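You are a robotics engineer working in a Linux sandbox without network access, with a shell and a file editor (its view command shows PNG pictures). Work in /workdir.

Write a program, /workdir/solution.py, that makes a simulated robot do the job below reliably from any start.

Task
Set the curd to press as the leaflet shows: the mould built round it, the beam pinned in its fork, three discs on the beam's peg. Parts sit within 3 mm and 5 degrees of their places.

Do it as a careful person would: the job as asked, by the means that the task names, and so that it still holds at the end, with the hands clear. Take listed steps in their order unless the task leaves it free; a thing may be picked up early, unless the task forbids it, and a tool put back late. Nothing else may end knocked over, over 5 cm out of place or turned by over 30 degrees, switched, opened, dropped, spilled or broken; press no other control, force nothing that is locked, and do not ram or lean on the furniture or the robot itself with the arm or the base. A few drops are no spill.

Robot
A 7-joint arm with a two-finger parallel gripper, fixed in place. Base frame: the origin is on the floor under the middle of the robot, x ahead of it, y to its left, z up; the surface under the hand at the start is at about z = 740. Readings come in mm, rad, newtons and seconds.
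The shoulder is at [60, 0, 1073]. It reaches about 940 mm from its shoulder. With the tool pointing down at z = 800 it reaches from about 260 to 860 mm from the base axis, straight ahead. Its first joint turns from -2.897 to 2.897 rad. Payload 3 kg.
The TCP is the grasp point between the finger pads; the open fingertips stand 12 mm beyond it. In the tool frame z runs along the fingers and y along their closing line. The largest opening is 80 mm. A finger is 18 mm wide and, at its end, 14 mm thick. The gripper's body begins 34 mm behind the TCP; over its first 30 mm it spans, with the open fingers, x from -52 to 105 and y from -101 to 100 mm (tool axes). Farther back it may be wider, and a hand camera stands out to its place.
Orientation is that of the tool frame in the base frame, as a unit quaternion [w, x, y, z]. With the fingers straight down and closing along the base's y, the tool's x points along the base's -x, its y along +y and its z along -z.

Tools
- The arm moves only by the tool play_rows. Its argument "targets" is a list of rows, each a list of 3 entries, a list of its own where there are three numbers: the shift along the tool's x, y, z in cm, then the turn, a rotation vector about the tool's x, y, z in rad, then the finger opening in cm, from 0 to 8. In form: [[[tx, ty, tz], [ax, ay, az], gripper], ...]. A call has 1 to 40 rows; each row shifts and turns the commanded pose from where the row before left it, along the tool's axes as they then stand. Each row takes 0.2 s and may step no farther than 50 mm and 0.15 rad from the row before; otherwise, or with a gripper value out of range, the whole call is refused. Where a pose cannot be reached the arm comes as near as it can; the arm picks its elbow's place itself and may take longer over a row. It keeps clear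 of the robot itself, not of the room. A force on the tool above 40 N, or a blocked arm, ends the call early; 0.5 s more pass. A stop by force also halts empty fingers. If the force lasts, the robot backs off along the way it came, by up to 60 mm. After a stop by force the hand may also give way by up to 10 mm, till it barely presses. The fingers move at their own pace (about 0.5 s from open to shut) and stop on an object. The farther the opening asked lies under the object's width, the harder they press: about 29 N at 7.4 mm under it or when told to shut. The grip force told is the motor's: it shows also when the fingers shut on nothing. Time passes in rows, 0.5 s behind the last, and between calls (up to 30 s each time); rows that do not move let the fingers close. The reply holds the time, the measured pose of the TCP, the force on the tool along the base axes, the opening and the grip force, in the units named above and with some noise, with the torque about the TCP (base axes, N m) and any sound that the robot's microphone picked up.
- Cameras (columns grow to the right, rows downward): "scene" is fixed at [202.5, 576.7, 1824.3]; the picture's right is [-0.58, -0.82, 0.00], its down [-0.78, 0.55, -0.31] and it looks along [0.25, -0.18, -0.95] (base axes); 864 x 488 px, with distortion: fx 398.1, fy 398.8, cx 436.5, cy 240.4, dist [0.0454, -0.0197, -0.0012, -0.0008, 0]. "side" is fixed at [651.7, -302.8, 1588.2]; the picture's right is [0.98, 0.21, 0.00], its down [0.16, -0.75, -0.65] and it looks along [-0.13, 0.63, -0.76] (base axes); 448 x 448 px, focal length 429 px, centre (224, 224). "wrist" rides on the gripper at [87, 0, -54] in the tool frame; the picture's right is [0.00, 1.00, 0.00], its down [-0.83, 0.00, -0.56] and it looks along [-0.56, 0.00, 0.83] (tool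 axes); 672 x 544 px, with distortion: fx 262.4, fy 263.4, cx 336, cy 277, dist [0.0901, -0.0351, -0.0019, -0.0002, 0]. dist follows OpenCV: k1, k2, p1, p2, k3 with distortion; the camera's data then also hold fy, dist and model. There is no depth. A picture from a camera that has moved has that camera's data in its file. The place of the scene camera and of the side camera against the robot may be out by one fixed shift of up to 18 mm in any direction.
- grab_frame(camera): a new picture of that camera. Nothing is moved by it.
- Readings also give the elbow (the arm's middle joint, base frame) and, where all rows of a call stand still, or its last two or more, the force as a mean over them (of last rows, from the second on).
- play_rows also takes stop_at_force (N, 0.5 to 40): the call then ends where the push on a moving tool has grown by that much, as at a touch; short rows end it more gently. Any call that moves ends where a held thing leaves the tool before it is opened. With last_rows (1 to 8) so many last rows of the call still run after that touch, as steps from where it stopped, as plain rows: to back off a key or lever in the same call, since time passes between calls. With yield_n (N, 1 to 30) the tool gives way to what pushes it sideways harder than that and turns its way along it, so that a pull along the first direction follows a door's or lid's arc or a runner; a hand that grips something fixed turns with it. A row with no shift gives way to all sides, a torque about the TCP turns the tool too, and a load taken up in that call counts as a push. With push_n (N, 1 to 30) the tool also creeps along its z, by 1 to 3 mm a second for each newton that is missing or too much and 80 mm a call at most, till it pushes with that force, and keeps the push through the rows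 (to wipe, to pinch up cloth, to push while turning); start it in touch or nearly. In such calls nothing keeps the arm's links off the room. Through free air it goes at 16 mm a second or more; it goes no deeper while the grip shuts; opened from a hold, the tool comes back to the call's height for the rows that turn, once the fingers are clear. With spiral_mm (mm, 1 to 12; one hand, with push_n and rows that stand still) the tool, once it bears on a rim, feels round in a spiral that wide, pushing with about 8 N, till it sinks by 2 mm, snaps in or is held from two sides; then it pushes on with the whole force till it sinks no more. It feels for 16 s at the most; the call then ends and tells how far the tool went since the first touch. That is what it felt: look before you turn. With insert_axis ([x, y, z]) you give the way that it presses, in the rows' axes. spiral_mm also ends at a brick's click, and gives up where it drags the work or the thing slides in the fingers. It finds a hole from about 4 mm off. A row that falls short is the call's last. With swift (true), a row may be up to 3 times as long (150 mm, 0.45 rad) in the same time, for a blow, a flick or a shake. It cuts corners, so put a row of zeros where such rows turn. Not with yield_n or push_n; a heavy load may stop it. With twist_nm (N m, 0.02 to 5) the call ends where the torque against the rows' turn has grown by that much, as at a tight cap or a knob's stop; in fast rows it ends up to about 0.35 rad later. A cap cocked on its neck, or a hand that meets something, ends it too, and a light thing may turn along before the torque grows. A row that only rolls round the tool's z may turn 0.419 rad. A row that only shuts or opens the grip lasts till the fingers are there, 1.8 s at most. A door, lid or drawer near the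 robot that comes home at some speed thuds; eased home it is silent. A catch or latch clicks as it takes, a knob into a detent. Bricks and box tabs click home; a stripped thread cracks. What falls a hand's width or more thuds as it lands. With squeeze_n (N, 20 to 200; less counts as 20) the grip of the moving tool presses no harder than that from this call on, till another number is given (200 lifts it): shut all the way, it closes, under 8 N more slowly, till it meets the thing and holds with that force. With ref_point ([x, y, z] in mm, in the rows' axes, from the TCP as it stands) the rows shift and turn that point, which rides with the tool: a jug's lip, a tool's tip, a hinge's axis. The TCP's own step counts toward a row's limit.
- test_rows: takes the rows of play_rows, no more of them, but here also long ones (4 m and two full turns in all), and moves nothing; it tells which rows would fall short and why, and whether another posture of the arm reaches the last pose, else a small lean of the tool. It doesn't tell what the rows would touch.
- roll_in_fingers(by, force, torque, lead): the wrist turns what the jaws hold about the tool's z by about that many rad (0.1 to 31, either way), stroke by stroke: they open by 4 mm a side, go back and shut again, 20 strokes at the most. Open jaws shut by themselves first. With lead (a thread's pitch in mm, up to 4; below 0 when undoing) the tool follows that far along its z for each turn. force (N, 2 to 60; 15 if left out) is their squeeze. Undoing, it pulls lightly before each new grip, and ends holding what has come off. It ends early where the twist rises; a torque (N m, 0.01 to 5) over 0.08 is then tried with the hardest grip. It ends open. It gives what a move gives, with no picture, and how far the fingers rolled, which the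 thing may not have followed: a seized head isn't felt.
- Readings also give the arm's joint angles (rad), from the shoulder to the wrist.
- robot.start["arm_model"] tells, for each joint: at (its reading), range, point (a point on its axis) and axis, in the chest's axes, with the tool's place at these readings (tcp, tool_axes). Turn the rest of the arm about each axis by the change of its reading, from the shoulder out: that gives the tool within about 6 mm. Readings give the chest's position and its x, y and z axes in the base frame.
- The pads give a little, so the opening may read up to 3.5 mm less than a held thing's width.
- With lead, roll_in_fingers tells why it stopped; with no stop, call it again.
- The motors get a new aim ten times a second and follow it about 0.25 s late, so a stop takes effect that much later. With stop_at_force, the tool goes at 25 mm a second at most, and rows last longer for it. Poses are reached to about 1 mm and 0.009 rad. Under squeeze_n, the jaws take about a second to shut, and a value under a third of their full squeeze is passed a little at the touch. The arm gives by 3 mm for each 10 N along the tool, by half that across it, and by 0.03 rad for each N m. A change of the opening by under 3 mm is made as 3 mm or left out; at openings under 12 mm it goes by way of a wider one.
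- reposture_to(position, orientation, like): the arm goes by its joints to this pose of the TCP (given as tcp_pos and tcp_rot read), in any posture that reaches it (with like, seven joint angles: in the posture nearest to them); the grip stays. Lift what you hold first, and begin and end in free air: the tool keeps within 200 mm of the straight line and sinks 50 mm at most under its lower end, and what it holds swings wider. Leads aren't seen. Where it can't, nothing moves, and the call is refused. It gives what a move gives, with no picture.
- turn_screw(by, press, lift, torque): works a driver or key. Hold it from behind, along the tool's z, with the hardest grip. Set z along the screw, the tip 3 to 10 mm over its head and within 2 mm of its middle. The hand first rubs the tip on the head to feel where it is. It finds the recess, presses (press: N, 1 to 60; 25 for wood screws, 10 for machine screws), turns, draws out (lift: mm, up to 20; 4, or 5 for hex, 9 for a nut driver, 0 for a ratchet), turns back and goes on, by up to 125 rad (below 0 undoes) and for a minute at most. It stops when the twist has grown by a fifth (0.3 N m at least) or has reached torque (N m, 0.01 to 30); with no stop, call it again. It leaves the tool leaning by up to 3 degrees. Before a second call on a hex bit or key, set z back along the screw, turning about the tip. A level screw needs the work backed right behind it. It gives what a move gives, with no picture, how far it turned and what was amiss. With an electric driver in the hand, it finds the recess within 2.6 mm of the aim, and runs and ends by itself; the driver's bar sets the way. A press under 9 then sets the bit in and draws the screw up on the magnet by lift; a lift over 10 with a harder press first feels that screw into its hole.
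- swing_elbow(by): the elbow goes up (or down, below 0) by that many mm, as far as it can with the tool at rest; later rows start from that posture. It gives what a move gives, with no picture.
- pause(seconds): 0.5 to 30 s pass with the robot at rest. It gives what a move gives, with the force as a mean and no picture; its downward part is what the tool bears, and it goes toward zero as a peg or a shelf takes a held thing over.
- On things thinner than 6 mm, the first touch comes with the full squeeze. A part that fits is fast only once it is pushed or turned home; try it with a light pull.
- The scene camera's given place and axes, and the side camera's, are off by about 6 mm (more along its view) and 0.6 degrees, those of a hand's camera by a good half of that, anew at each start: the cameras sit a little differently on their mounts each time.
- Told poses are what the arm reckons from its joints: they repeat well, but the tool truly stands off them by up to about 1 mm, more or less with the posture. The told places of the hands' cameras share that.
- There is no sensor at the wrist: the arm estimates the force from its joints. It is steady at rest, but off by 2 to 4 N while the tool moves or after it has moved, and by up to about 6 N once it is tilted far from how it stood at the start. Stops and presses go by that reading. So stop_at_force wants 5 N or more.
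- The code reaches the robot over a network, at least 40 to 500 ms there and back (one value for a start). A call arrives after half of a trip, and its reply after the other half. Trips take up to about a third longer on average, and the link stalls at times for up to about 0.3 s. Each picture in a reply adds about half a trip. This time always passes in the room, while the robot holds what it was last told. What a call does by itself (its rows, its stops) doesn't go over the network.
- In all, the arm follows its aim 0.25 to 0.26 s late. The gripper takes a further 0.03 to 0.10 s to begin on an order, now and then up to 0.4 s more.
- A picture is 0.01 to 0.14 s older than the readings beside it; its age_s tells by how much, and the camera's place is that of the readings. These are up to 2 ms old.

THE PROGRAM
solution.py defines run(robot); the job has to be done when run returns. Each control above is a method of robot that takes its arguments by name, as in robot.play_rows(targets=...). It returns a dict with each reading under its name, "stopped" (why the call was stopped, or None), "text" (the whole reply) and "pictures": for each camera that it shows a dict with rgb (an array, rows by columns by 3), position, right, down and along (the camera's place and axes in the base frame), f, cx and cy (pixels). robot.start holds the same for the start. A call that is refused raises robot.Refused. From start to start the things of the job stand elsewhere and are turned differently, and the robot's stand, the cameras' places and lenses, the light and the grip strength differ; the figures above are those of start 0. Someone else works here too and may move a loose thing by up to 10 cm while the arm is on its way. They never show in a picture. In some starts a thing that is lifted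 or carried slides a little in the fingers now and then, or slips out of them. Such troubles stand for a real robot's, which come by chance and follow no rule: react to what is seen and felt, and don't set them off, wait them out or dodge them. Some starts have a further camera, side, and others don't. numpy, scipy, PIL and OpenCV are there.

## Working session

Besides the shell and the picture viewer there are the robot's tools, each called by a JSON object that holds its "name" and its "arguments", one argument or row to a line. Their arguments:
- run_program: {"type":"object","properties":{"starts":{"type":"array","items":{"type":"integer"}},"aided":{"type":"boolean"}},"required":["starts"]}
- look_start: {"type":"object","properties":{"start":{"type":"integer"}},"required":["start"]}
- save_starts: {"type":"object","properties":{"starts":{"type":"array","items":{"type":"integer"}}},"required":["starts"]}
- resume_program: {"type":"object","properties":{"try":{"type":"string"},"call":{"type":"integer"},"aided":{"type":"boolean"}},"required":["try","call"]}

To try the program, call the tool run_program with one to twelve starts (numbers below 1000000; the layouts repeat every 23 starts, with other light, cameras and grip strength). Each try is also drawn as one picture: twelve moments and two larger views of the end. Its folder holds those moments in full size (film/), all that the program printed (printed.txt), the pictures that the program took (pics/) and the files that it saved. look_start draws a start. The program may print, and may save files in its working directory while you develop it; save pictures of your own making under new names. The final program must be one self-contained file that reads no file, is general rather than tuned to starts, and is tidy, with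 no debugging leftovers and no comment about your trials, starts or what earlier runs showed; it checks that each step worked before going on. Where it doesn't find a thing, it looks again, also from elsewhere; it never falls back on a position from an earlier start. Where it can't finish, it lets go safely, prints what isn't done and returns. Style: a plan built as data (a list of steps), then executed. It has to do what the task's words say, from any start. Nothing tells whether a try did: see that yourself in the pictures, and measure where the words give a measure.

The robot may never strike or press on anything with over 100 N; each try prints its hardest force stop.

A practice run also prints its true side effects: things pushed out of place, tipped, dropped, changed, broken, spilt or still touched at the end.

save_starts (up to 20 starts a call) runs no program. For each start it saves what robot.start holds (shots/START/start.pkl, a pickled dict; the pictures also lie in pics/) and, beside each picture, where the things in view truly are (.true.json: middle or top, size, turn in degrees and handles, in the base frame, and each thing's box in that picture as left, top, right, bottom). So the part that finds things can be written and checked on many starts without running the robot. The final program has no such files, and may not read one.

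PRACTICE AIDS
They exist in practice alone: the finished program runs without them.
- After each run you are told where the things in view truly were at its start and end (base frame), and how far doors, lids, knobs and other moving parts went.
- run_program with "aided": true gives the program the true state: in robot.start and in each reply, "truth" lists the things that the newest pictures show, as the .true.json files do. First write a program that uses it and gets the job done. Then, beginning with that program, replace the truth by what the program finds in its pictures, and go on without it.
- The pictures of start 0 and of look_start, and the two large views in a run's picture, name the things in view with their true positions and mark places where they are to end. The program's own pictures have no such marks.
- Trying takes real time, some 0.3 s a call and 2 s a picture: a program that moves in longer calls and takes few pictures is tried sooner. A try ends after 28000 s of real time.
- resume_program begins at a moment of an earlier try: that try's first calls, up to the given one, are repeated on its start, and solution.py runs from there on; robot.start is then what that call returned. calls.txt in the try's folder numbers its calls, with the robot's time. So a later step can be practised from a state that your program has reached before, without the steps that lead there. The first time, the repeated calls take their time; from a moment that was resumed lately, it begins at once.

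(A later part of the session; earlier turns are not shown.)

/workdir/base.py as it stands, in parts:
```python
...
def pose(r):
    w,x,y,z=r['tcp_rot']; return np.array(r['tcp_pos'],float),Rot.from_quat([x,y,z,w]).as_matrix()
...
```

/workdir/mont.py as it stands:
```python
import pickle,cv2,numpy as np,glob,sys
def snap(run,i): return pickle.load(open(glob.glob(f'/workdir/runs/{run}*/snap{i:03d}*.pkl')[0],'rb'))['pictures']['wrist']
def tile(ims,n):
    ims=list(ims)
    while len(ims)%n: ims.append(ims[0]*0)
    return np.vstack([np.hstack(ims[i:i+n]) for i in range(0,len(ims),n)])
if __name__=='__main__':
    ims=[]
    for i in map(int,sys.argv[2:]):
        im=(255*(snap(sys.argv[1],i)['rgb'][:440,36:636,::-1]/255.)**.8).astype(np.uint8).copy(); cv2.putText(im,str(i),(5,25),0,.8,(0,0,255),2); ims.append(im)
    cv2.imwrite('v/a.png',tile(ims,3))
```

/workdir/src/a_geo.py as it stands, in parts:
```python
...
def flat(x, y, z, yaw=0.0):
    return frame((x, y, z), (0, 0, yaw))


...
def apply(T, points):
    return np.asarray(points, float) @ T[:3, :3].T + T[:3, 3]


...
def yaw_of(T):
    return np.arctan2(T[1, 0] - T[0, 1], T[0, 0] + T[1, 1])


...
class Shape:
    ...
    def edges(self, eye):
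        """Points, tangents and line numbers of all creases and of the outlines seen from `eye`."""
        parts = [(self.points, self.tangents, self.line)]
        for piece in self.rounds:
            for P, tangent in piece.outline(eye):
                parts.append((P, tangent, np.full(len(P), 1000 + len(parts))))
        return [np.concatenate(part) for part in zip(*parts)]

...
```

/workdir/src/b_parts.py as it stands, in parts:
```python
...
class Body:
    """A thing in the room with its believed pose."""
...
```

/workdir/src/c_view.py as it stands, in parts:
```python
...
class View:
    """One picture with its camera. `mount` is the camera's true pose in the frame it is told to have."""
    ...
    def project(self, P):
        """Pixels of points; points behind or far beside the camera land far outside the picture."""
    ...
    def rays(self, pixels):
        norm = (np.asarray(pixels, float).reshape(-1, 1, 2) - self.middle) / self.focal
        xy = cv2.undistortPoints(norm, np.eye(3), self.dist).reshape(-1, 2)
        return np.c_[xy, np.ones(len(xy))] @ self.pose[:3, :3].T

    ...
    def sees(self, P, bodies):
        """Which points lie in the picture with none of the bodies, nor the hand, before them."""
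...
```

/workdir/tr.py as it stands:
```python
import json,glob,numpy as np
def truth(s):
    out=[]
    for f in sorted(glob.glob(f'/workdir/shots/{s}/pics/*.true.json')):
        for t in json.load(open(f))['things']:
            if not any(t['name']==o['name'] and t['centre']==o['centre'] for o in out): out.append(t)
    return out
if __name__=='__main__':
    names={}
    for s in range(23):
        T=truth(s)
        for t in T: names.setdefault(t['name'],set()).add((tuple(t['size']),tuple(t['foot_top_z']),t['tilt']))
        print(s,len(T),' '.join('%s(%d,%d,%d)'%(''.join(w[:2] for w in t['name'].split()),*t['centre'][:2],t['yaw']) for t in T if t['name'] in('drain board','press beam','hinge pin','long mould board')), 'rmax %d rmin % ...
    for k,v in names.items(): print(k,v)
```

{"name": "run_program", "arguments": {
  "starts": [0,1,2,3,4,5,6,7,8,9,10,11],
  "aided": true
}}

```text
start 0: the program ran to its end; ended at 15 s after 11 calls; force stops 0; side effects: none; picture: runs/010_start0/film.png
truly, at the start (base frame, mm): whey beaker middle [741.0, 32.0, 762.0], turned 118.0 degrees; drain board middle [441.0, 723.0, 752.0], turned -19.0 degrees; short mould board middle [319.0, 559.0, 779.0], turned 43.0 degrees; short mould board middle [293.0, 587.0, 779.0], turned 43.0 degrees; curd bundle middle [640.0, 294.0, 762.0], turned -175.0 degrees; long mould board middle [267.0, 614.0, 776.0], turned 43.0 degrees; long mould board middle [241.0, 642.0, 776.0], turned 43.0 degrees; pressing board middle [832.0, 282.0, 755.0], turned -144.0 degrees; pressing peg middle [634.0, 533.0, 761.0], turned 151.0 degrees; press beam middle [389.0, 357.0, 774.0], turned -52.0 degrees; hinge pin middle [757.0, 185.0, 762.0], turned -28.0 degrees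; iron disc middle [731.0, 367.0, 746.0], turned -48.0 degrees; iron disc middle [614.0, 125.0, 746.0], turned -11.0 degrees; iron disc middle [551.0, 204.0, 746.0], turned 179.0 degrees
truly, at the end (base frame, mm): whey beaker middle [741.0, 32.0, 762.0], turned 118.0 degrees; drain board middle [441.0, 723.0, 752.0], turned -19.0 degrees; short mould board middle [319.0, 559.0, 779.0], turned 43.0 degrees; short mould board middle [293.0, 587.0, 779.0], turned 43.0 degrees; curd bundle middle [640.0, 294.0, 762.0], turned -175.0 degrees; long mould board middle [267.0, 614.0, 776.0], turned 43.0 degrees; long mould board middle [241.0, 642.0, 776.0], turned 43.0 degrees; pressing board middle [832.0, 282.0, 755.0], turned -144.0 degrees; pressing peg middle [634.0, 533.0, 761.0], turned 151.0 degrees; press beam middle [389.0, 357.0, 774.0], turned -52.0 degrees; hinge pin middle [757.0, 185.0, 762.0], turned -28.0 degrees; iron disc middle [731.0, 367.0, 746.0], turned -48.0 degrees; iron disc middle [614.0, 125.0, 746.0], turned -11.0 degrees; iron disc middle [551.0, 204.0, 746.0], turned 179.0 degrees; board rack middle [280.0, 600.0, 750.0], turned 43.0 degrees

start 1: the program ran to its end; ended at 16 s after 11 calls; force stops 0; side effects: none; picture: runs/010_start1/film.png
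truly, at the start (base frame, mm): whey beaker middle [499.0, 403.0, 762.0], turned 168.0 degrees; drain board middle [449.0, 570.0, 752.0], turned -172.0 degrees; short mould board middle [267.0, 323.0, 779.0], turned 45.0 degrees; short mould board middle [240.0, 349.0, 779.0], turned 45.0 degrees; curd bundle middle [802.0, 84.0, 762.0], turned 125.0 degrees; long mould board middle [212.0, 376.0, 776.0], turned 45.0 degrees; long mould board middle [185.0, 403.0, 776.0], turned 45.0 degrees; pressing board middle [754.0, -93.0, 755.0], turned -165.0 degrees; pressing peg middle [596.0, 97.0, 761.0], turned -127.0 degrees; press beam middle [367.0, 123.0, 774.0], turned -43.0 degrees; hinge pin middle [639.0, -60.0, 762.0], turned -68.0 degrees; iron disc middle [544.0, 44.0, 746.0], turned -44.0 degrees; iron disc middle [684.0, 131.0, 746.0], turned 98.0 degrees; iron disc middle [776.0, -227.0, 746.0], turned 105.0 degrees
truly, at the end (base frame, mm): whey beaker middle [499.0, 403.0, 762.0], turned 168.0 degrees; drain board middle [449.0, 570.0, 752.0], turned -172.0 degrees; short mould board middle [267.0, 323.0, 779.0], turned 45.0 degrees; short mould board middle [240.0, 349.0, 779.0], turned 45.0 degrees; curd bundle middle [802.0, 84.0, 762.0], turned 125.0 degrees; long mould board middle [212.0, 376.0, 776.0], turned 45.0 degrees; long mould board middle [185.0, 403.0, 776.0], turned 45.0 degrees; pressing board middle [754.0, -93.0, 755.0], turned -165.0 degrees; pressing peg middle [596.0, 97.0, 761.0], turned -127.0 degrees; press beam middle [367.0, 123.0, 774.0], turned -43.0 degrees; hinge pin middle [639.0, -60.0, 762.0], turned -68.0 degrees; iron disc middle [544.0, 44.0, 746.0], turned -44.0 degrees; iron disc middle [684.0, 131.0, 746.0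], turned 98.0 degrees; iron disc middle [776.0, -227.0, 746.0], turned 105.0 degrees; board rack middle [226.0, 363.0, 750.0], turned 45.0 degrees

start 2: the program ran to its end; ended at 14 s after 11 calls; force stops 0; side effects: none; picture: runs/010_start2/film.png
truly, at the start (base frame, mm): whey beaker middle [580.0, 515.0, 762.0], turned 23.0 degrees; drain board middle [298.0, 766.0, 752.0], turned 29.0 degrees; short mould board middle [105.0, 624.0, 779.0], turned 47.0 degrees; short mould board middle [77.0, 650.0, 779.0], turned 47.0 degrees; curd bundle middle [424.0, 629.0, 762.0], turned 144.0 degrees; long mould board middle [49.0, 676.0, 776.0], turned 47.0 degrees; long mould board middle [21.0, 702.0, 776.0], turned 47.0 degrees; pressing board middle [514.0, 414.0, 755.0], turned -133.0 degrees; pressing peg middle [636.0, 140.0, 761.0], turned -115.0 degrees; press beam middle [221.0, 464.0, 774.0], turned -44.0 degrees; hinge pin middle [602.0, 218.0, 762.0], turned -55.0 degrees; iron disc middle [664.0, 351.0, 746.0], turned 151.0 degrees; iron disc middle [526.0, 170.0, 746.0], turned -27.0 degrees; iron disc middle [444.0, 306.0, 746.0], turned 163.0 degrees; pin rest middle [583.0, 241.0, 752.0], turned -55.0 degrees
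truly, at the end (base frame, mm): whey beaker middle [580.0, 515.0, 762.0], turned 23.0 degrees; drain board middle [298.0, 766.0, 752.0], turned 29.0 degrees; short mould board middle [105.0, 624.0, 779.0], turned 47.0 degrees; short mould board middle [77.0, 650.0, 779.0], turned 47.0 degrees; curd bundle middle [424.0, 629.0, 762.0], turned 144.0 degrees; long mould board middle [49.0, 676.0, 776.0], turned 47.0 degrees; long mould board middle [21.0, 702.0, 776.0], turned 47.0 degrees; pressing board middle [514.0, 414.0, 755.0], turned -133.0 degrees; pressing peg middle [636.0, 140.0, 761.0], turned -115.0 degrees; press beam middle [221.0, 464.0, 774.0], turned -44.0 degrees; hinge pin middle [602.0, 218.0, 762.0], turned -55.0 degrees; iron disc middle [664.0, 351.0, 746.0], turned 151.0 degrees; iron disc middle [526.0, 170.0, 746.0], turned -27.0 degrees; iron disc middle [444.0, 306.0, 746.0], turned 163.0 degrees; board rack middle [63.0, 663.0, 750.0], turned 47.0 degrees

start 3: the program ran to its end; ended at 14 s after 11 calls; force stops 0; side effects: none; picture: runs/010_start3/film.png
truly, at the start (base frame, mm): whey beaker middle [740.0, 54.0, 762.0], turned -60.0 degrees; drain board middle [616.0, 476.0, 752.0], turned -9.0 degrees; short mould board middle [428.0, 485.0, 779.0], turned 5.0 degrees; short mould board middle [424.0, 523.0, 779.0], turned 5.0 degrees; curd bundle middle [658.0, 175.0, 762.0], turned 99.0 degrees; long mould board middle [421.0, 560.0, 776.0], turned 5.0 degrees; long mould board middle [417.0, 598.0, 776.0], turned 5.0 degrees; pressing board middle [629.0, -96.0, 755.0], turned 40.0 degrees; pressing peg middle [356.0, -268.0, 761.0], turned -125.0 degrees; press beam middle [342.0, 283.0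, 774.0], turned -90.0 degrees; hinge pin middle [427.0, -163.0, 762.0], turned -71.0 degrees; iron disc middle [376.0, -20.0, 746.0], turned 54.0 degrees; iron disc middle [507.0, -1.0, 746.0], turned -33.0 degrees; iron disc middle [478.0, -253.0, 746.0], turned -53.0 degrees; pin rest middle [416.0, -135.0, 752.0], turned -71.0 degrees
truly, at the end (base frame, mm): whey beaker middle [740.0, 54.0, 762.0], turned -60.0 degrees; drain board middle [616.0, 476.0, 752.0], turned -9.0 degrees; short mould board middle [428.0, 485.0, 779.0], turned 5.0 degrees; short mould board middle [424.0, 523.0, 779.0], turned 5.0 degrees; curd bundle middle [658.0, 175.0, 762.0], turned 99.0 degrees; long mould board middle [421.0, 560.0, 776.0], turned 5.0 degrees; long mould board middle [417.0, 598.0, 776.0], turned 5.0 degrees; pressing board middle [629.0, -96.0, 755.0], turned 40.0 degrees; pressing peg middle [356.0, -268.0, 761.0], turned -125.0 degrees; press beam middle [342.0, 283.0, 774.0], turned -90.0 degrees; hinge pin middle [427.0, -163.0, 762.0], turned -71.0 degrees; iron disc middle [376.0, -20.0, 746.0], turned 54.0 degrees; iron disc middle [507.0, -1.0, 746.0], turned -33.0 degrees; iron disc middle [478.0, -253.0, 746.0], turned -53.0 degrees

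start 4: the program ran to its end; ended at 20 s after 11 calls; force stops 0; side effects: none; picture: runs/010_start4/film.png
truly, at the start (base frame, mm): whey beaker middle [493.0, 314.0, 762.0], turned 50.0 degrees; drain board middle [247.0, 779.0, 752.0], turned 56.0 degrees; short mould board middle [150.0, 609.0, 779.0], turned 49.0 degrees; short mould board middle [121.0, 634.0, 779.0], turned 49.0 degrees; curd bundle middle [674.0, 418.0, 762.0], turned -105.0 degrees; long mould board middle [92.0, 659.0, 776.0], turned 49.0 degrees; long mould board middle [63.0, 684.0, 776.0], turned 49.0 degrees; pressing board middle [524.0, 138.0, 755.0], turned -153.0 degrees; pressing peg middle [606.0, 111.0, 761.0], turned -30.0 degrees; press beam middle [246.0, 370.0, 774.0], turned -45.0 degrees; hinge pin middle [593.0, 231.0, 762.0], turned -61.0 degrees; iron disc middle [706.0, 294.0, 746.0], turned 147.0 degrees; iron disc middle [577.0, 499.0, 746.0], turned -35.0 degrees; iron disc middle [550.0, 391.0, 746.0], turned -38.0 degrees; pin rest middle [577.0, 256.0, 752.0], turned -61.0 degrees
truly, at the end (base frame, mm): whey beaker middle [493.0, 314.0, 762.0], turned 50.0 degrees; drain board middle [247.0, 779.0, 752.0], turned 56.0 degrees; short mould board middle [150.0, 609.0, 779.0], turned 49.0 degrees; short mould board middle [121.0, 634.0, 779.0], turned 49.0 degrees; curd bundle middle [674.0, 418.0, 762.0], turned -105.0 degrees; long mould board middle [92.0, 659.0, 776.0], turned 49.0 degrees; long mould board middle [63.0, 684.0, 776.0], turned 49.0 degrees; pressing board middle [524.0, 138.0, 755.0], turned -153.0 degrees; pressing peg middle [606.0, 111.0, 761.0], turned -30.0 degrees; press beam middle [246.0, 370.0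, 774.0], turned -45.0 degrees; hinge pin middle [593.0, 231.0, 762.0], turned -61.0 degrees; iron disc middle [706.0, 294.0, 746.0], turned 147.0 degrees; iron disc middle [577.0, 499.0, 746.0], turned -35.0 degrees; iron disc middle [550.0, 391.0, 746.0], turned -38.0 degrees; board rack middle [106.0, 646.0, 750.0], turned 49.0 degrees

start 5: the program ran to its end; ended at 16 s after 11 calls; force stops 0; side effects: none; picture: runs/010_start5/film.png
truly, at the start (base frame, mm): whey beaker middle [703.0, 408.0, 762.0], turned -59.0 degrees; drain board middle [384.0, 748.0, 752.0], turned -15.0 degrees; short mould board middle [267.0, 587.0, 779.0], turned 44.0 degrees; short mould board middle [241.0, 615.0, 779.0], turned 44.0 degrees; curd bundle middle [805.0, 314.0, 762.0], turned -78.0 degrees; long mould board middle [214.0, 642.0, 776.0], turned 44.0 degrees; long mould board middle [188.0, 669.0, 776.0], turned 44.0 degrees; pressing board middle [741.0, 527.0, 755.0], turned 163.0 degrees; pressing peg middle [795.0, 167.0, 761.0], turned -77.0 degrees; press beam middle [417.0, 380.0, 774.0], turned -38.0 degrees; hinge pin middle [731.0, 247.0, 762.0], turned -45.0 degrees; iron disc middle [562.0, 610.0, 746.0], turned 112.0 degrees; iron disc middle [609.0, 321.0, 746.0], turned 102.0 degrees; iron disc middle [650.0, 139.0, 746.0], turned 107.0 degrees
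truly, at the end (base frame, mm): whey beaker middle [703.0, 408.0, 762.0], turned -59.0 degrees; drain board middle [384.0, 748.0, 752.0], turned -15.0 degrees; short mould board middle [267.0, 587.0, 779.0], turned 44.0 degrees; short mould board middle [241.0, 615.0, 779.0], turned 44.0 degrees; curd bundle middle [805.0, 314.0, 762.0], turned -78.0 degrees; long mould board middle [214.0, 642.0, 776.0], turned 44.0 degrees; long mould board middle [188.0, 669.0, 776.0], turned 44.0 degrees; pressing board middle [741.0, 527.0, 755.0], turned 163.0 degrees; pressing peg middle [795.0, 167.0, 761.0], turned -77.0 degrees; press beam middle [417.0, 380.0, 774.0], turned -38.0 degrees; hinge pin middle [731.0, 247.0, 762.0], turned -45.0 degrees; iron disc middle [562.0, 610.0, 746.0], turned 112.0 degrees; iron disc middle [609.0, 321.0, 746.0], turned 102.0 degrees; iron disc middle [650.0, 139.0, 746.0], turned 107.0 degrees; board rack middle [228.0, 628.0, 750.0], turned 44.0 degrees

start 6: the program ran to its end; ended at 20 s after 11 calls; force stops 0; side effects: none; picture: runs/010_start6/film.png
truly, at the start (base frame, mm): whey beaker middle [473.0, 628.0, 762.0], turned -26.0 degrees; drain board middle [348.0, 818.0, 752.0], turned -64.0 degrees; short mould board middle [172.0, 654.0, 779.0], turned 20.0 degrees; short mould board middle [159.0, 690.0, 779.0], turned 20.0 degrees; curd bundle middle [642.0, 463.0, 762.0], turned 158.0 degrees; long mould board middle [146.0, 726.0, 776.0], turned 20.0 degrees; long mould board middle [133.0, 761.0, 776.0], turned 20.0 degrees; pressing board middle [823.0, 359.0, 755.0], turned -33.0 degrees; pressing peg middle [592.0, 583.0, 761.0], turned -89.0 degrees; press beam middle [376.0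, 353.0, 774.0], turned -43.0 degrees; hinge pin middle [715.0, 265.0, 762.0], turned -47.0 degrees; iron disc middle [740.0, 118.0, 746.0], turned 169.0 degrees; iron disc middle [547.0, 203.0, 746.0], turned 5.0 degrees; iron disc middle [525.0, 339.0, 746.0], turned -163.0 degrees
truly, at the end (base frame, mm): whey beaker middle [473.0, 628.0, 762.0], turned -26.0 degrees; drain board middle [348.0, 818.0, 752.0], turned -64.0 degrees; short mould board middle [172.0, 654.0, 779.0], turned 20.0 degrees; short mould board middle [159.0, 690.0, 779.0], turned 20.0 degrees; curd bundle middle [642.0, 463.0, 762.0], turned 158.0 degrees; long mould board middle [146.0, 726.0, 776.0], turned 20.0 degrees; long mould board middle [133.0, 761.0, 776.0], turned 20.0 degrees; pressing board middle [823.0, 359.0, 755.0], turned -33.0 degrees; pressing peg middle [592.0, 583.0, 761.0], turned -89.0 degrees; press beam middle [376.0, 353.0, 774.0], turned -43.0 degrees; hinge pin middle [715.0, 265.0, 762.0], turned -47.0 degrees; iron disc middle [740.0, 118.0, 746.0], turned 169.0 degrees; iron disc middle [547.0, 203.0, 746.0], turned 5.0 degrees; iron disc middle [525.0, 339.0, 746.0], turned -163.0 degrees; board rack middle [152.0, 708.0, 750.0], turned 20.0 degrees

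start 7: the program ran to its end; ended at 18 s after 11 calls; force stops 0; side effects: none; picture: runs/010_start7/film.png
truly, at the start (base frame, mm): whey beaker middle [495.0, 243.0, 762.0], turned 44.0 degrees; drain board middle [380.0, 775.0, 752.0], turned 63.0 degrees; short mould board middle [223.0, 646.0, 779.0], turned 58.0 degrees; short mould board middle [191.0, 666.0, 779.0], turned 58.0 degrees; curd bundle middle [570.0, 371.0, 762.0], turned -119.0 degrees; long mould board middle [158.0, 686.0, 776.0], turned 58.0 degrees; long mould board middle [126.0, 706.0, 776.0], turned 58.0 degrees; pressing board middle [663.0, 469.0, 755.0], turned 146.0 degrees; pressing peg middle [559.0, 205.0, 761.0], turned 126.0 degrees; press beam middle [346.0, 396.0, 774.0], turned -53.0 degrees; hinge pin middle [654.0, 211.0, 762.0], turned -54.0 degrees; iron disc middle [550.0, 553.0, 746.0], turned -132.0 degrees; iron disc middle [776.0, 259.0, 746.0], turned 3.0 degrees; iron disc middle [624.0, 103.0, 746.0], turned -24.0 degrees
truly, at the end (base frame, mm): whey beaker middle [495.0, 243.0, 762.0], turned 44.0 degrees; drain board middle [380.0, 775.0, 752.0], turned 63.0 degrees; short mould board middle [223.0, 646.0, 779.0], turned 58.0 degrees; short mould board middle [191.0, 666.0, 779.0], turned 58.0 degrees; curd bundle middle [570.0, 371.0, 762.0], turned -119.0 degrees; long mould board middle [158.0, 686.0, 776.0], turned 58.0 degrees; long mould board middle [126.0, 706.0, 776.0], turned 58.0 degrees; pressing board middle [663.0, 469.0, 755.0], turned 146.0 degrees; pressing peg middle [559.0, 205.0, 761.0], turned 126.0 degrees; press beam middle [346.0, 396.0, 774.0], turned -53.0 degrees; hinge pin middle [654.0,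 211.0, 762.0], turned -54.0 degrees; iron disc middle [550.0, 553.0, 746.0], turned -132.0 degrees; iron disc middle [776.0, 259.0, 746.0], turned 3.0 degrees; iron disc middle [624.0, 103.0, 746.0], turned -24.0 degrees; board rack middle [175.0, 676.0, 750.0], turned 58.0 degrees

start 8: the program ran to its end; ended at 17 s after 11 calls; force stops 0; side effects: none; picture: runs/010_start8/film.png
truly, at the start (base frame, mm): whey beaker middle [667.0, 493.0, 762.0], turned -85.0 degrees; drain board middle [379.0, 726.0, 752.0], turned 125.0 degrees; short mould board middle [178.0, 615.0, 779.0], turned 34.0 degrees; short mould board middle [156.0, 646.0, 779.0], turned 34.0 degrees; curd bundle middle [526.0, 365.0, 762.0], turned 53.0 degrees; long mould board middle [135.0, 678.0, 776.0], turned 34.0 degrees; long mould board middle [113.0, 709.0, 776.0], turned 34.0 degrees; pressing board middle [823.0, 398.0, 755.0], turned 19.0 degrees; pressing peg middle [482.0, 210.0, 761.0], turned 174.0 degrees; press beam middle [312.0, 316.0, 774.0], turned -44.0 degrees; hinge pin middle [604.0, 139.0, 762.0], turned -54.0 degrees; iron disc middle [639.0, 326.0, 746.0], turned -78.0 degrees; iron disc middle [759.0, 124.0, 746.0], turned -176.0 degrees; iron disc middle [658.0, 66.0, 746.0], turned 157.0 degrees
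truly, at the end (base frame, mm): whey beaker middle [667.0, 493.0, 762.0], turned -85.0 degrees; drain board middle [379.0, 726.0, 752.0], turned 125.0 degrees; short mould board middle [178.0, 615.0, 779.0], turned 34.0 degrees; short mould board middle [156.0, 646.0, 779.0], turned 34.0 degrees; curd bundle middle [526.0, 365.0, 762.0], turned 53.0 degrees; long mould board middle [135.0, 678.0, 776.0], turned 34.0 degrees; long mould board middle [113.0, 709.0, 776.0], turned 34.0 degrees; pressing board middle [823.0, 398.0, 755.0], turned 19.0 degrees; pressing peg middle [482.0, 210.0, 761.0], turned 174.0 degrees; press beam middle [312.0, 316.0, 774.0], turned -44.0 degrees; hinge pin middle [604.0, 139.0, 762.0], turned -54.0 degrees; iron disc middle [639.0, 326.0, 746.0], turned -78.0 degrees; iron disc middle [759.0, 124.0, 746.0], turned -176.0 degrees; iron disc middle [658.0, 66.0, 746.0], turned 157.0 degrees; board rack middle [146.0, 662.0, 750.0], turned 34.0 degrees
go [ 318.4  554.2 1046.4] err [1.5 2.2 1.5] [-0.001 -0.002  0.006] None [-3.0, 0.6, -0.2] [] 14.2

start 9: the program ran to its end; ended at 19 s after 11 calls; force stops 0; side effects: none; picture: runs/010_start9/film.png
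truly, at the start (base frame, mm): whey beaker middle [656.0, 344.0, 762.0], turned 115.0 degrees; drain board middle [481.0, 630.0, 752.0], turned 59.0 degrees; short mould board middle [280.0, 381.0, 779.0], turned 54.0 degrees; short mould board middle [250.0, 404.0, 779.0], turned 54.0 degrees; curd bundle middle [840.0, 165.0, 762.0], turned -21.0 degrees; long mould board middle [219.0, 426.0, 776.0], turned 54.0 degrees; long mould board middle [188.0, 449.0, 776.0], turned 54.0 degrees; pressing board middle [783.0, 64.0, 755.0], turned -55.0 degrees; pressing peg middle [739.0, 264.0, 761.0], turned -39.0 degrees; press beam middle [386.0, 185.0, 774.0], turned -44.0 degrees; hinge pin middle [738.0, -22.0, 762.0], turned -45.0 degrees; iron disc middle [725.0, 144.0, 746.0], turned 135.0 degrees; iron disc middle [597.0, 72.0, 746.0], turned -135.0 degrees; iron disc middle [658.0, -93.0, 746.0], turned -97.0 degrees; board rack middle [234.0, 415.0, 750.0], turned 54.0 degrees
truly, at the end (base frame, mm): whey beaker middle [656.0, 344.0, 762.0], turned 115.0 degrees; drain board middle [481.0, 630.0, 752.0], turned 59.0 degrees; short mould board middle [280.0, 381.0, 779.0], turned 54.0 degrees; short mould board middle [250.0, 404.0, 779.0], turned 54.0 degrees; curd bundle middle [840.0, 165.0, 762.0], turned -21.0 degrees; long mould board middle [219.0, 426.0, 776.0], turned 54.0 degrees; long mould board middle [188.0, 449.0, 776.0], turned 54.0 degrees; pressing board middle [783.0, 64.0, 755.0], turned -55.0 degrees; pressing peg middle [739.0, 264.0, 761.0], turned -39.0 degrees; press beam middle [386.0, 185.0, 774.0], turned -44.0 degrees; hinge pin middle [738.0, -22.0, 762.0], turned -45.0 degrees; iron disc middle [725.0, 144.0, 746.0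], turned 135.0 degrees; iron disc middle [597.0, 72.0, 746.0], turned -135.0 degrees; iron disc middle [658.0, -93.0, 746.0], turned -97.0 degrees; board rack middle [234.0, 415.0, 750.0], turned 54.0 degrees

start 10: the program ran to its end; ended at 18 s after 11 calls; force stops 0; side effects: none; picture: runs/010_start10/film.png
truly, at the start (base frame, mm): whey beaker middle [592.0, 489.0, 762.0], turned 1.0 degrees; drain board middle [316.0, 849.0, 752.0], turned -172.0 degrees; short mould board middle [161.0, 705.0, 779.0], turned 36.0 degrees; short mould board middle [138.0, 736.0, 779.0], turned 36.0 degrees; curd bundle middle [484.0, 743.0, 762.0], turned -106.0 degrees; long mould board middle [116.0, 766.0, 776.0], turned 36.0 degrees; long mould board middle [93.0, 797.0, 776.0], turned 36.0 degrees; pressing board middle [600.0, 633.0, 755.0], turned -141.0 degrees; pressing peg middle [662.0, 531.0, 761.0], turned -39.0 degrees; press beam middle [320.0, 475.0, 774.0], turned -37.0 degrees; hinge pin middle [698.0, 307.0, 762.0], turned -35.0 degrees; iron disc middle [471.0, 323.0, 746.0], turned -122.0 degrees; iron disc middle [570.0, 240.0, 746.0], turned -165.0 degrees; iron disc middle [681.0, 178.0, 746.0], turned 115.0 degrees
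truly, at the end (base frame, mm): whey beaker middle [592.0, 489.0, 762.0], turned 1.0 degrees; drain board middle [316.0, 849.0, 752.0], turned -172.0 degrees; short mould board middle [161.0, 705.0, 779.0], turned 36.0 degrees; short mould board middle [138.0, 736.0, 779.0], turned 36.0 degrees; curd bundle middle [484.0, 743.0, 762.0], turned -106.0 degrees; long mould board middle [116.0, 766.0, 776.0], turned 36.0 degrees; long mould board middle [93.0, 797.0, 776.0], turned 36.0 degrees; pressing board middle [600.0, 633.0, 755.0], turned -141.0 degrees; pressing peg middle [662.0, 531.0, 761.0], turned -39.0 degrees; press beam middle [320.0, 475.0, 774.0], turned -37.0 degrees; hinge pin middle [698.0, 307.0, 762.0], turned -35.0 degrees; iron disc middle [471.0, 323.0, 746.0], turned -122.0 degrees; iron disc middle [570.0, 240.0, 746.0], turned -165.0 degrees; iron disc middle [681.0, 178.0, 746.0], turned 115.0 degrees; board rack middle [127.0, 751.0, 750.0], turned 36.0 degrees

start 11: the program ran to its end; ended at 16 s after 11 calls; force stops 0; side effects: none; picture: runs/010_start11/film.png
truly, at the start (base frame, mm): whey beaker middle [669.0, 87.0, 762.0], turned 34.0 degrees; drain board middle [333.0, 773.0, 752.0], turned 12.0 degrees; short mould board middle [129.0, 675.0, 779.0], turned 33.0 degrees; short mould board middle [109.0, 707.0, 779.0], turned 33.0 degrees; curd bundle middle [501.0, 617.0, 762.0], turned -145.0 degrees; long mould board middle [88.0, 739.0, 776.0], turned 33.0 degrees; long mould board middle [68.0, 771.0, 776.0], turned 33.0 degrees; pressing board middle [597.0, 421.0, 755.0], turned 147.0 degrees; pressing peg middle [456.0, 406.0, 762.0], turned 166.0 degrees; press beam middle [263.0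, 416.0, 774.0], turned -46.0 degrees; hinge pin middle [526.0, 141.0, 762.0], turned -57.0 degrees; iron disc middle [511.0, 368.0, 746.0], turned -124.0 degrees; iron disc middle [760.0, 378.0, 746.0], turned -132.0 degrees; iron disc middle [685.0, 319.0, 746.0], turned 45.0 degrees
truly, at the end (base frame, mm): whey beaker middle [669.0, 87.0, 762.0], turned 34.0 degrees; drain board middle [333.0, 773.0, 752.0], turned 12.0 degrees; short mould board middle [129.0, 675.0, 779.0], turned 33.0 degrees; short mould board middle [109.0, 707.0, 779.0], turned 33.0 degrees; curd bundle middle [501.0, 617.0, 762.0], turned -145.0 degrees; long mould board middle [88.0, 739.0, 776.0], turned 33.0 degrees; long mould board middle [68.0, 771.0, 776.0], turned 33.0 degrees; pressing board middle [597.0, 421.0, 755.0], turned 147.0 degrees; pressing peg middle [456.0, 406.0, 762.0], turned 166.0 degrees; press beam middle [263.0, 416.0, 774.0], turned -46.0 degrees; hinge pin middle [526.0, 141.0, 762.0], turned -57.0 degrees; iron disc middle [511.0, 368.0, 746.0], turned -124.0 degrees; iron disc middle [760.0, 378.0, 746.0], turned -132.0 degrees; iron disc middle [685.0, 319.0, 746.0], turned 45.0 degrees; board rack middle [99.0, 723.0, 750.0], turned 33.0 degrees
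```

```bash
cd /workdir; cat > dev.py <<'E'
import sys,pickle,glob,json,time,os
for f in sorted(glob.glob('/workdir/src/[a-g]_*.py')): exec(compile(open(f).read(),f,'exec'))
from mont import tile
from tr import truth
rad,deg=np.radians,np.degrees
np.set_printoptions(suppress=True,linewidth=170)
def survey_views(s): return [View(pickle.load(open(f,'rb'))['pictures']['wrist'],80) for f in sorted(glob.glob(f'/workdir/runs/010_start{s}/snap*.pkl'))]
KN={'whey beaker':(BEAKER,0,0),'drain board':(DRAIN,0,11.4),'short mould board':(SHORT,0,0),'long mould board':(LONG,0,0),'curd bundle':(CURD,0,0),'pressing board':(LID,0,0),'pressing peg':(PEG,0,0),'press beam':(BEAM,0,0),'hinge pin':(PIN,0,-14),'iron disc':(DISC,0,0)}
def true_bodies(T):
    B=[]
    for t in T:
        if t['name'] in KN:
            k,dx,dy=KN[t['name']]; B.append(Body(k,flat(*t['centre'][:2],762 if k is PIN else t['foot_top_z'][0],rad(t['yaw']))@flat(dx,dy,0)))
    bs=[b for b in B if b.kind in(SHORT,LONG)]; B.append(Body(RACK,flat(*np.mean([b.pose[:2,3] for b in bs],0),740,yaw_of(bs[0].pose))))
    B.append(Body(REST,[b for b in B if b.kind is PIN][0].pose@inv(CRADLE)))
    return B
def draw(v,bodies,k=2,only=None,gamma=.75):
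    im=cv2.resize((255*(v.rgb[:,:,::-1]/255)**gamma).astype(np.uint8),None,fx=k,fy=k,interpolation=cv2.INTER_CUBIC)
    for sh,T in (bodies if only is None else only):
        P,t,l=sh.edges(apply(inv(T),v.eye))[:3]; P=apply(T,P); ok=v.sees(P,bodies)
        for u in v.project(P[ok]): cv2.circle(im,tuple(np.round(((u+.5)*k-.5)*16).astype(int)),12,(0,255,0),-1,cv2.LINE_AA,4)
    return im
E
cat > cstat.py <<'E'
from dev import *
import scipy.ndimage as ni
S={}
for s in range(12):
    B=true_bodies(truth(s)); meds=[]
    for v in survey_views(s):
        g=np.mgrid[0:672:2,0:544:2].T.reshape(-1,2).astype(float); R=v.rays(g); L=np.log(v.rgb[::2,::2].reshape(-1,3)+8)
        bb=B+v.hand; d=np.array([sh.hit(apply(inv(T),v.eye),R@T[:3,:3]) for sh,T in bb]); lab=np.where(np.isfinite(d.min(0)),d.argmin(0),-1)
        blue=L[:,2]-L[:,0]; tab=(blue>np.percentile(blue,90)-.12)&(lab<0); ref=np.median(L[tab],0); meds.append(np.exp(ref).round()-8)
        l=L-ref; Ft=np.c_[l[:,0]-l[:,2],l[:,1]-(l[:,0]+l[:,2])/2,l.mean(1)]
        for i,b in enumerate(B):
            m=ni.binary_erosion((lab==i).reshape(272,336),iterations=2).ravel(); S.setdefault(b.kind.name,[]).append(Ft[m])
        m=(lab>=0)&(lab<len(B)); m=m.reshape(272,336); ring=(ni.binary_dilation(m,iterations=5)&~ni.binary_dilation(m,iterations=2)).ravel()&(lab<0)&(Ft[:,0]<.3)
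        S.setdefault('near',[]).append(Ft[ring]); S.setdefault('table',[]).append(Ft[tab][::20])
        S.setdefault('base?',[]).append(Ft[(lab<0)&(Ft[:,0]>.8)&(Ft[:,1]<-.03)&~ni.binary_dilation(m,iterations=4).ravel()][::5])
        S.setdefault('yellow?',[]).append(Ft[(lab<0)&(Ft[:,0]>.8)&(Ft[:,1]>.1)][::20])
        S.setdefault('grey?',[]).append(Ft[(lab<0)&(abs(Ft[:,0]-.45)<.15)&(Ft[:,2]>-.2)][::20])
    print(s,meds[0],meds[2],meds[4])
for k,x in S.items():
    x=np.vstack(x); print('%-15s'%k,len(x),*[np.percentile(x[:,j],[3,25,50,75,97]).round(2) for j in range(3)])
E
python3 cstat.py
```

```text
0 [ 97. 113. 135.] [ 99. 116. 139.] [105. 124. 151.]
1 [ 87. 103. 128.] [ 85. 103. 130.] [101. 122. 156.]
2 [101. 125. 155.] [ 94. 116. 145.] [ 89. 112. 141.]
3 [ 92. 104. 123.] [ 86.  97. 115.] [ 86.  97. 117.]
4 [100. 115. 135.] [109. 125. 149.] [102. 118. 141.]
5 [118. 134. 153.] [101. 116. 134.] [ 98. 112. 129.]
6 [ 95. 115. 138.] [ 84. 103. 125.] [ 88. 107. 131.]
7 [101. 117. 139.] [ 99. 115. 136.] [ 97. 113. 137.]
8 [105. 114. 125.] [ 97. 105. 116.] [104. 115. 128.]
9 [ 95. 113. 143.] [ 93. 112. 143.] [ 93. 113. 146.]
10 [114. 132. 153.] [103. 122. 143.] [107. 126. 148.]
11 [ 96. 118. 148.] [ 90. 111. 139.] [ 98. 122. 155.]
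beaker          9424 [-0.84 -0.71 -0.58 -0.45  0.05] [-0.1  -0.06 -0.04 -0.03  0.01] [-1.71 -1.42 -1.14 -0.75 -0.32]
drain board     49000 [0.65 0.73 0.78 0.83 1.  ] [0.02 0.05 0.06 0.06 0.08] [-0.9  -0.39 -0.03  0.11  0.24]
short board     12435 [0.44 0.6  0.79 0.86 0.95] [-0.08 -0.05 -0.04 -0.02  0.01] [-1.92 -1.51 -1.26 -1.01 -0.39]
curd            19776 [0.31 0.43 0.45 0.48 0.95] [0.01 0.04 0.05 0.05 0.07] [-0.5  -0.05  0.27  0.38  0.48]
long board      15236 [0.6  0.72 0.83 0.89 0.98] [0.01 0.05 0.06 0.07 0.09] [-1.22 -0.92 -0.7  -0.1   0.24]
pressing board  12642 [0.5  0.73 0.78 0.82 0.95] [0.01 0.05 0.06 0.07 0.08] [-0.81 -0.17  0.03  0.14  0.28]
pressing peg    1581 [0.16 0.53 0.61 0.67 0.93] [-0.07 -0.05 -0.03 -0.02  0.02] [-1.35 -1.01 -0.72 -0.45 -0.23]
beam            23314 [0.5  0.68 0.73 0.77 0.85] [0.01 0.05 0.05 0.06 0.07] [-0.91 -0.1   0.13  0.2   0.31]
hinge pin       727 [0.38 0.98 1.11 1.23 1.46] [-0.51 -0.42 -0.38 -0.33 -0.05] [-1.21 -0.66 -0.38 -0.27 -0.11]
disc            22355 [0.07 0.24 0.27 0.29 0.32] [-0.03 -0.02 -0.01 -0.    0.01] [-1.55 -0.73 -0.65 -0.53 -0.42]
board rack      19087 [0.43 0.59 0.66 0.71 0.91] [-0.07 -0.04 -0.03 -0.01  0.03] [-1.67 -1.29 -1.01 -0.7  -0.43]
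pin rest        14120 [0.35 0.6  0.65 0.7  0.81] [-0.07 -0.04 -0.03 -0.02 -0.01] [-1.64 -0.78 -0.54 -0.44 -0.32]
near            120492 [-0.04  0.    0.03  0.06  0.18] [-0.02 -0.    0.    0.01  0.02] [-0.6  -0.28 -0.16 -0.06  0.07]
table           60526 [-0.05 -0.01  0.01  0.03  0.08] [-0.02 -0.    0.    0.01  0.02] [-0.43 -0.09  0.    0.05  0.12]
base?           265 [0.8  0.84 0.89 1.   1.16] [-0.33 -0.17 -0.05 -0.03 -0.03] [-1.61 -0.9  -0.66 -0.57 -0.26]
yellow?         2288 [0.8  0.8  0.81 0.82 0.84] [0.14 0.15 0.16 0.16 0.17] [-0.5   0.05  0.09  0.12  0.17]
grey?           80995 [0.3  0.32 0.34 0.36 0.39] [-0.    0.01  0.01  0.01  0.02] [-0.02  0.14  0.2   0.25  0.36]
```

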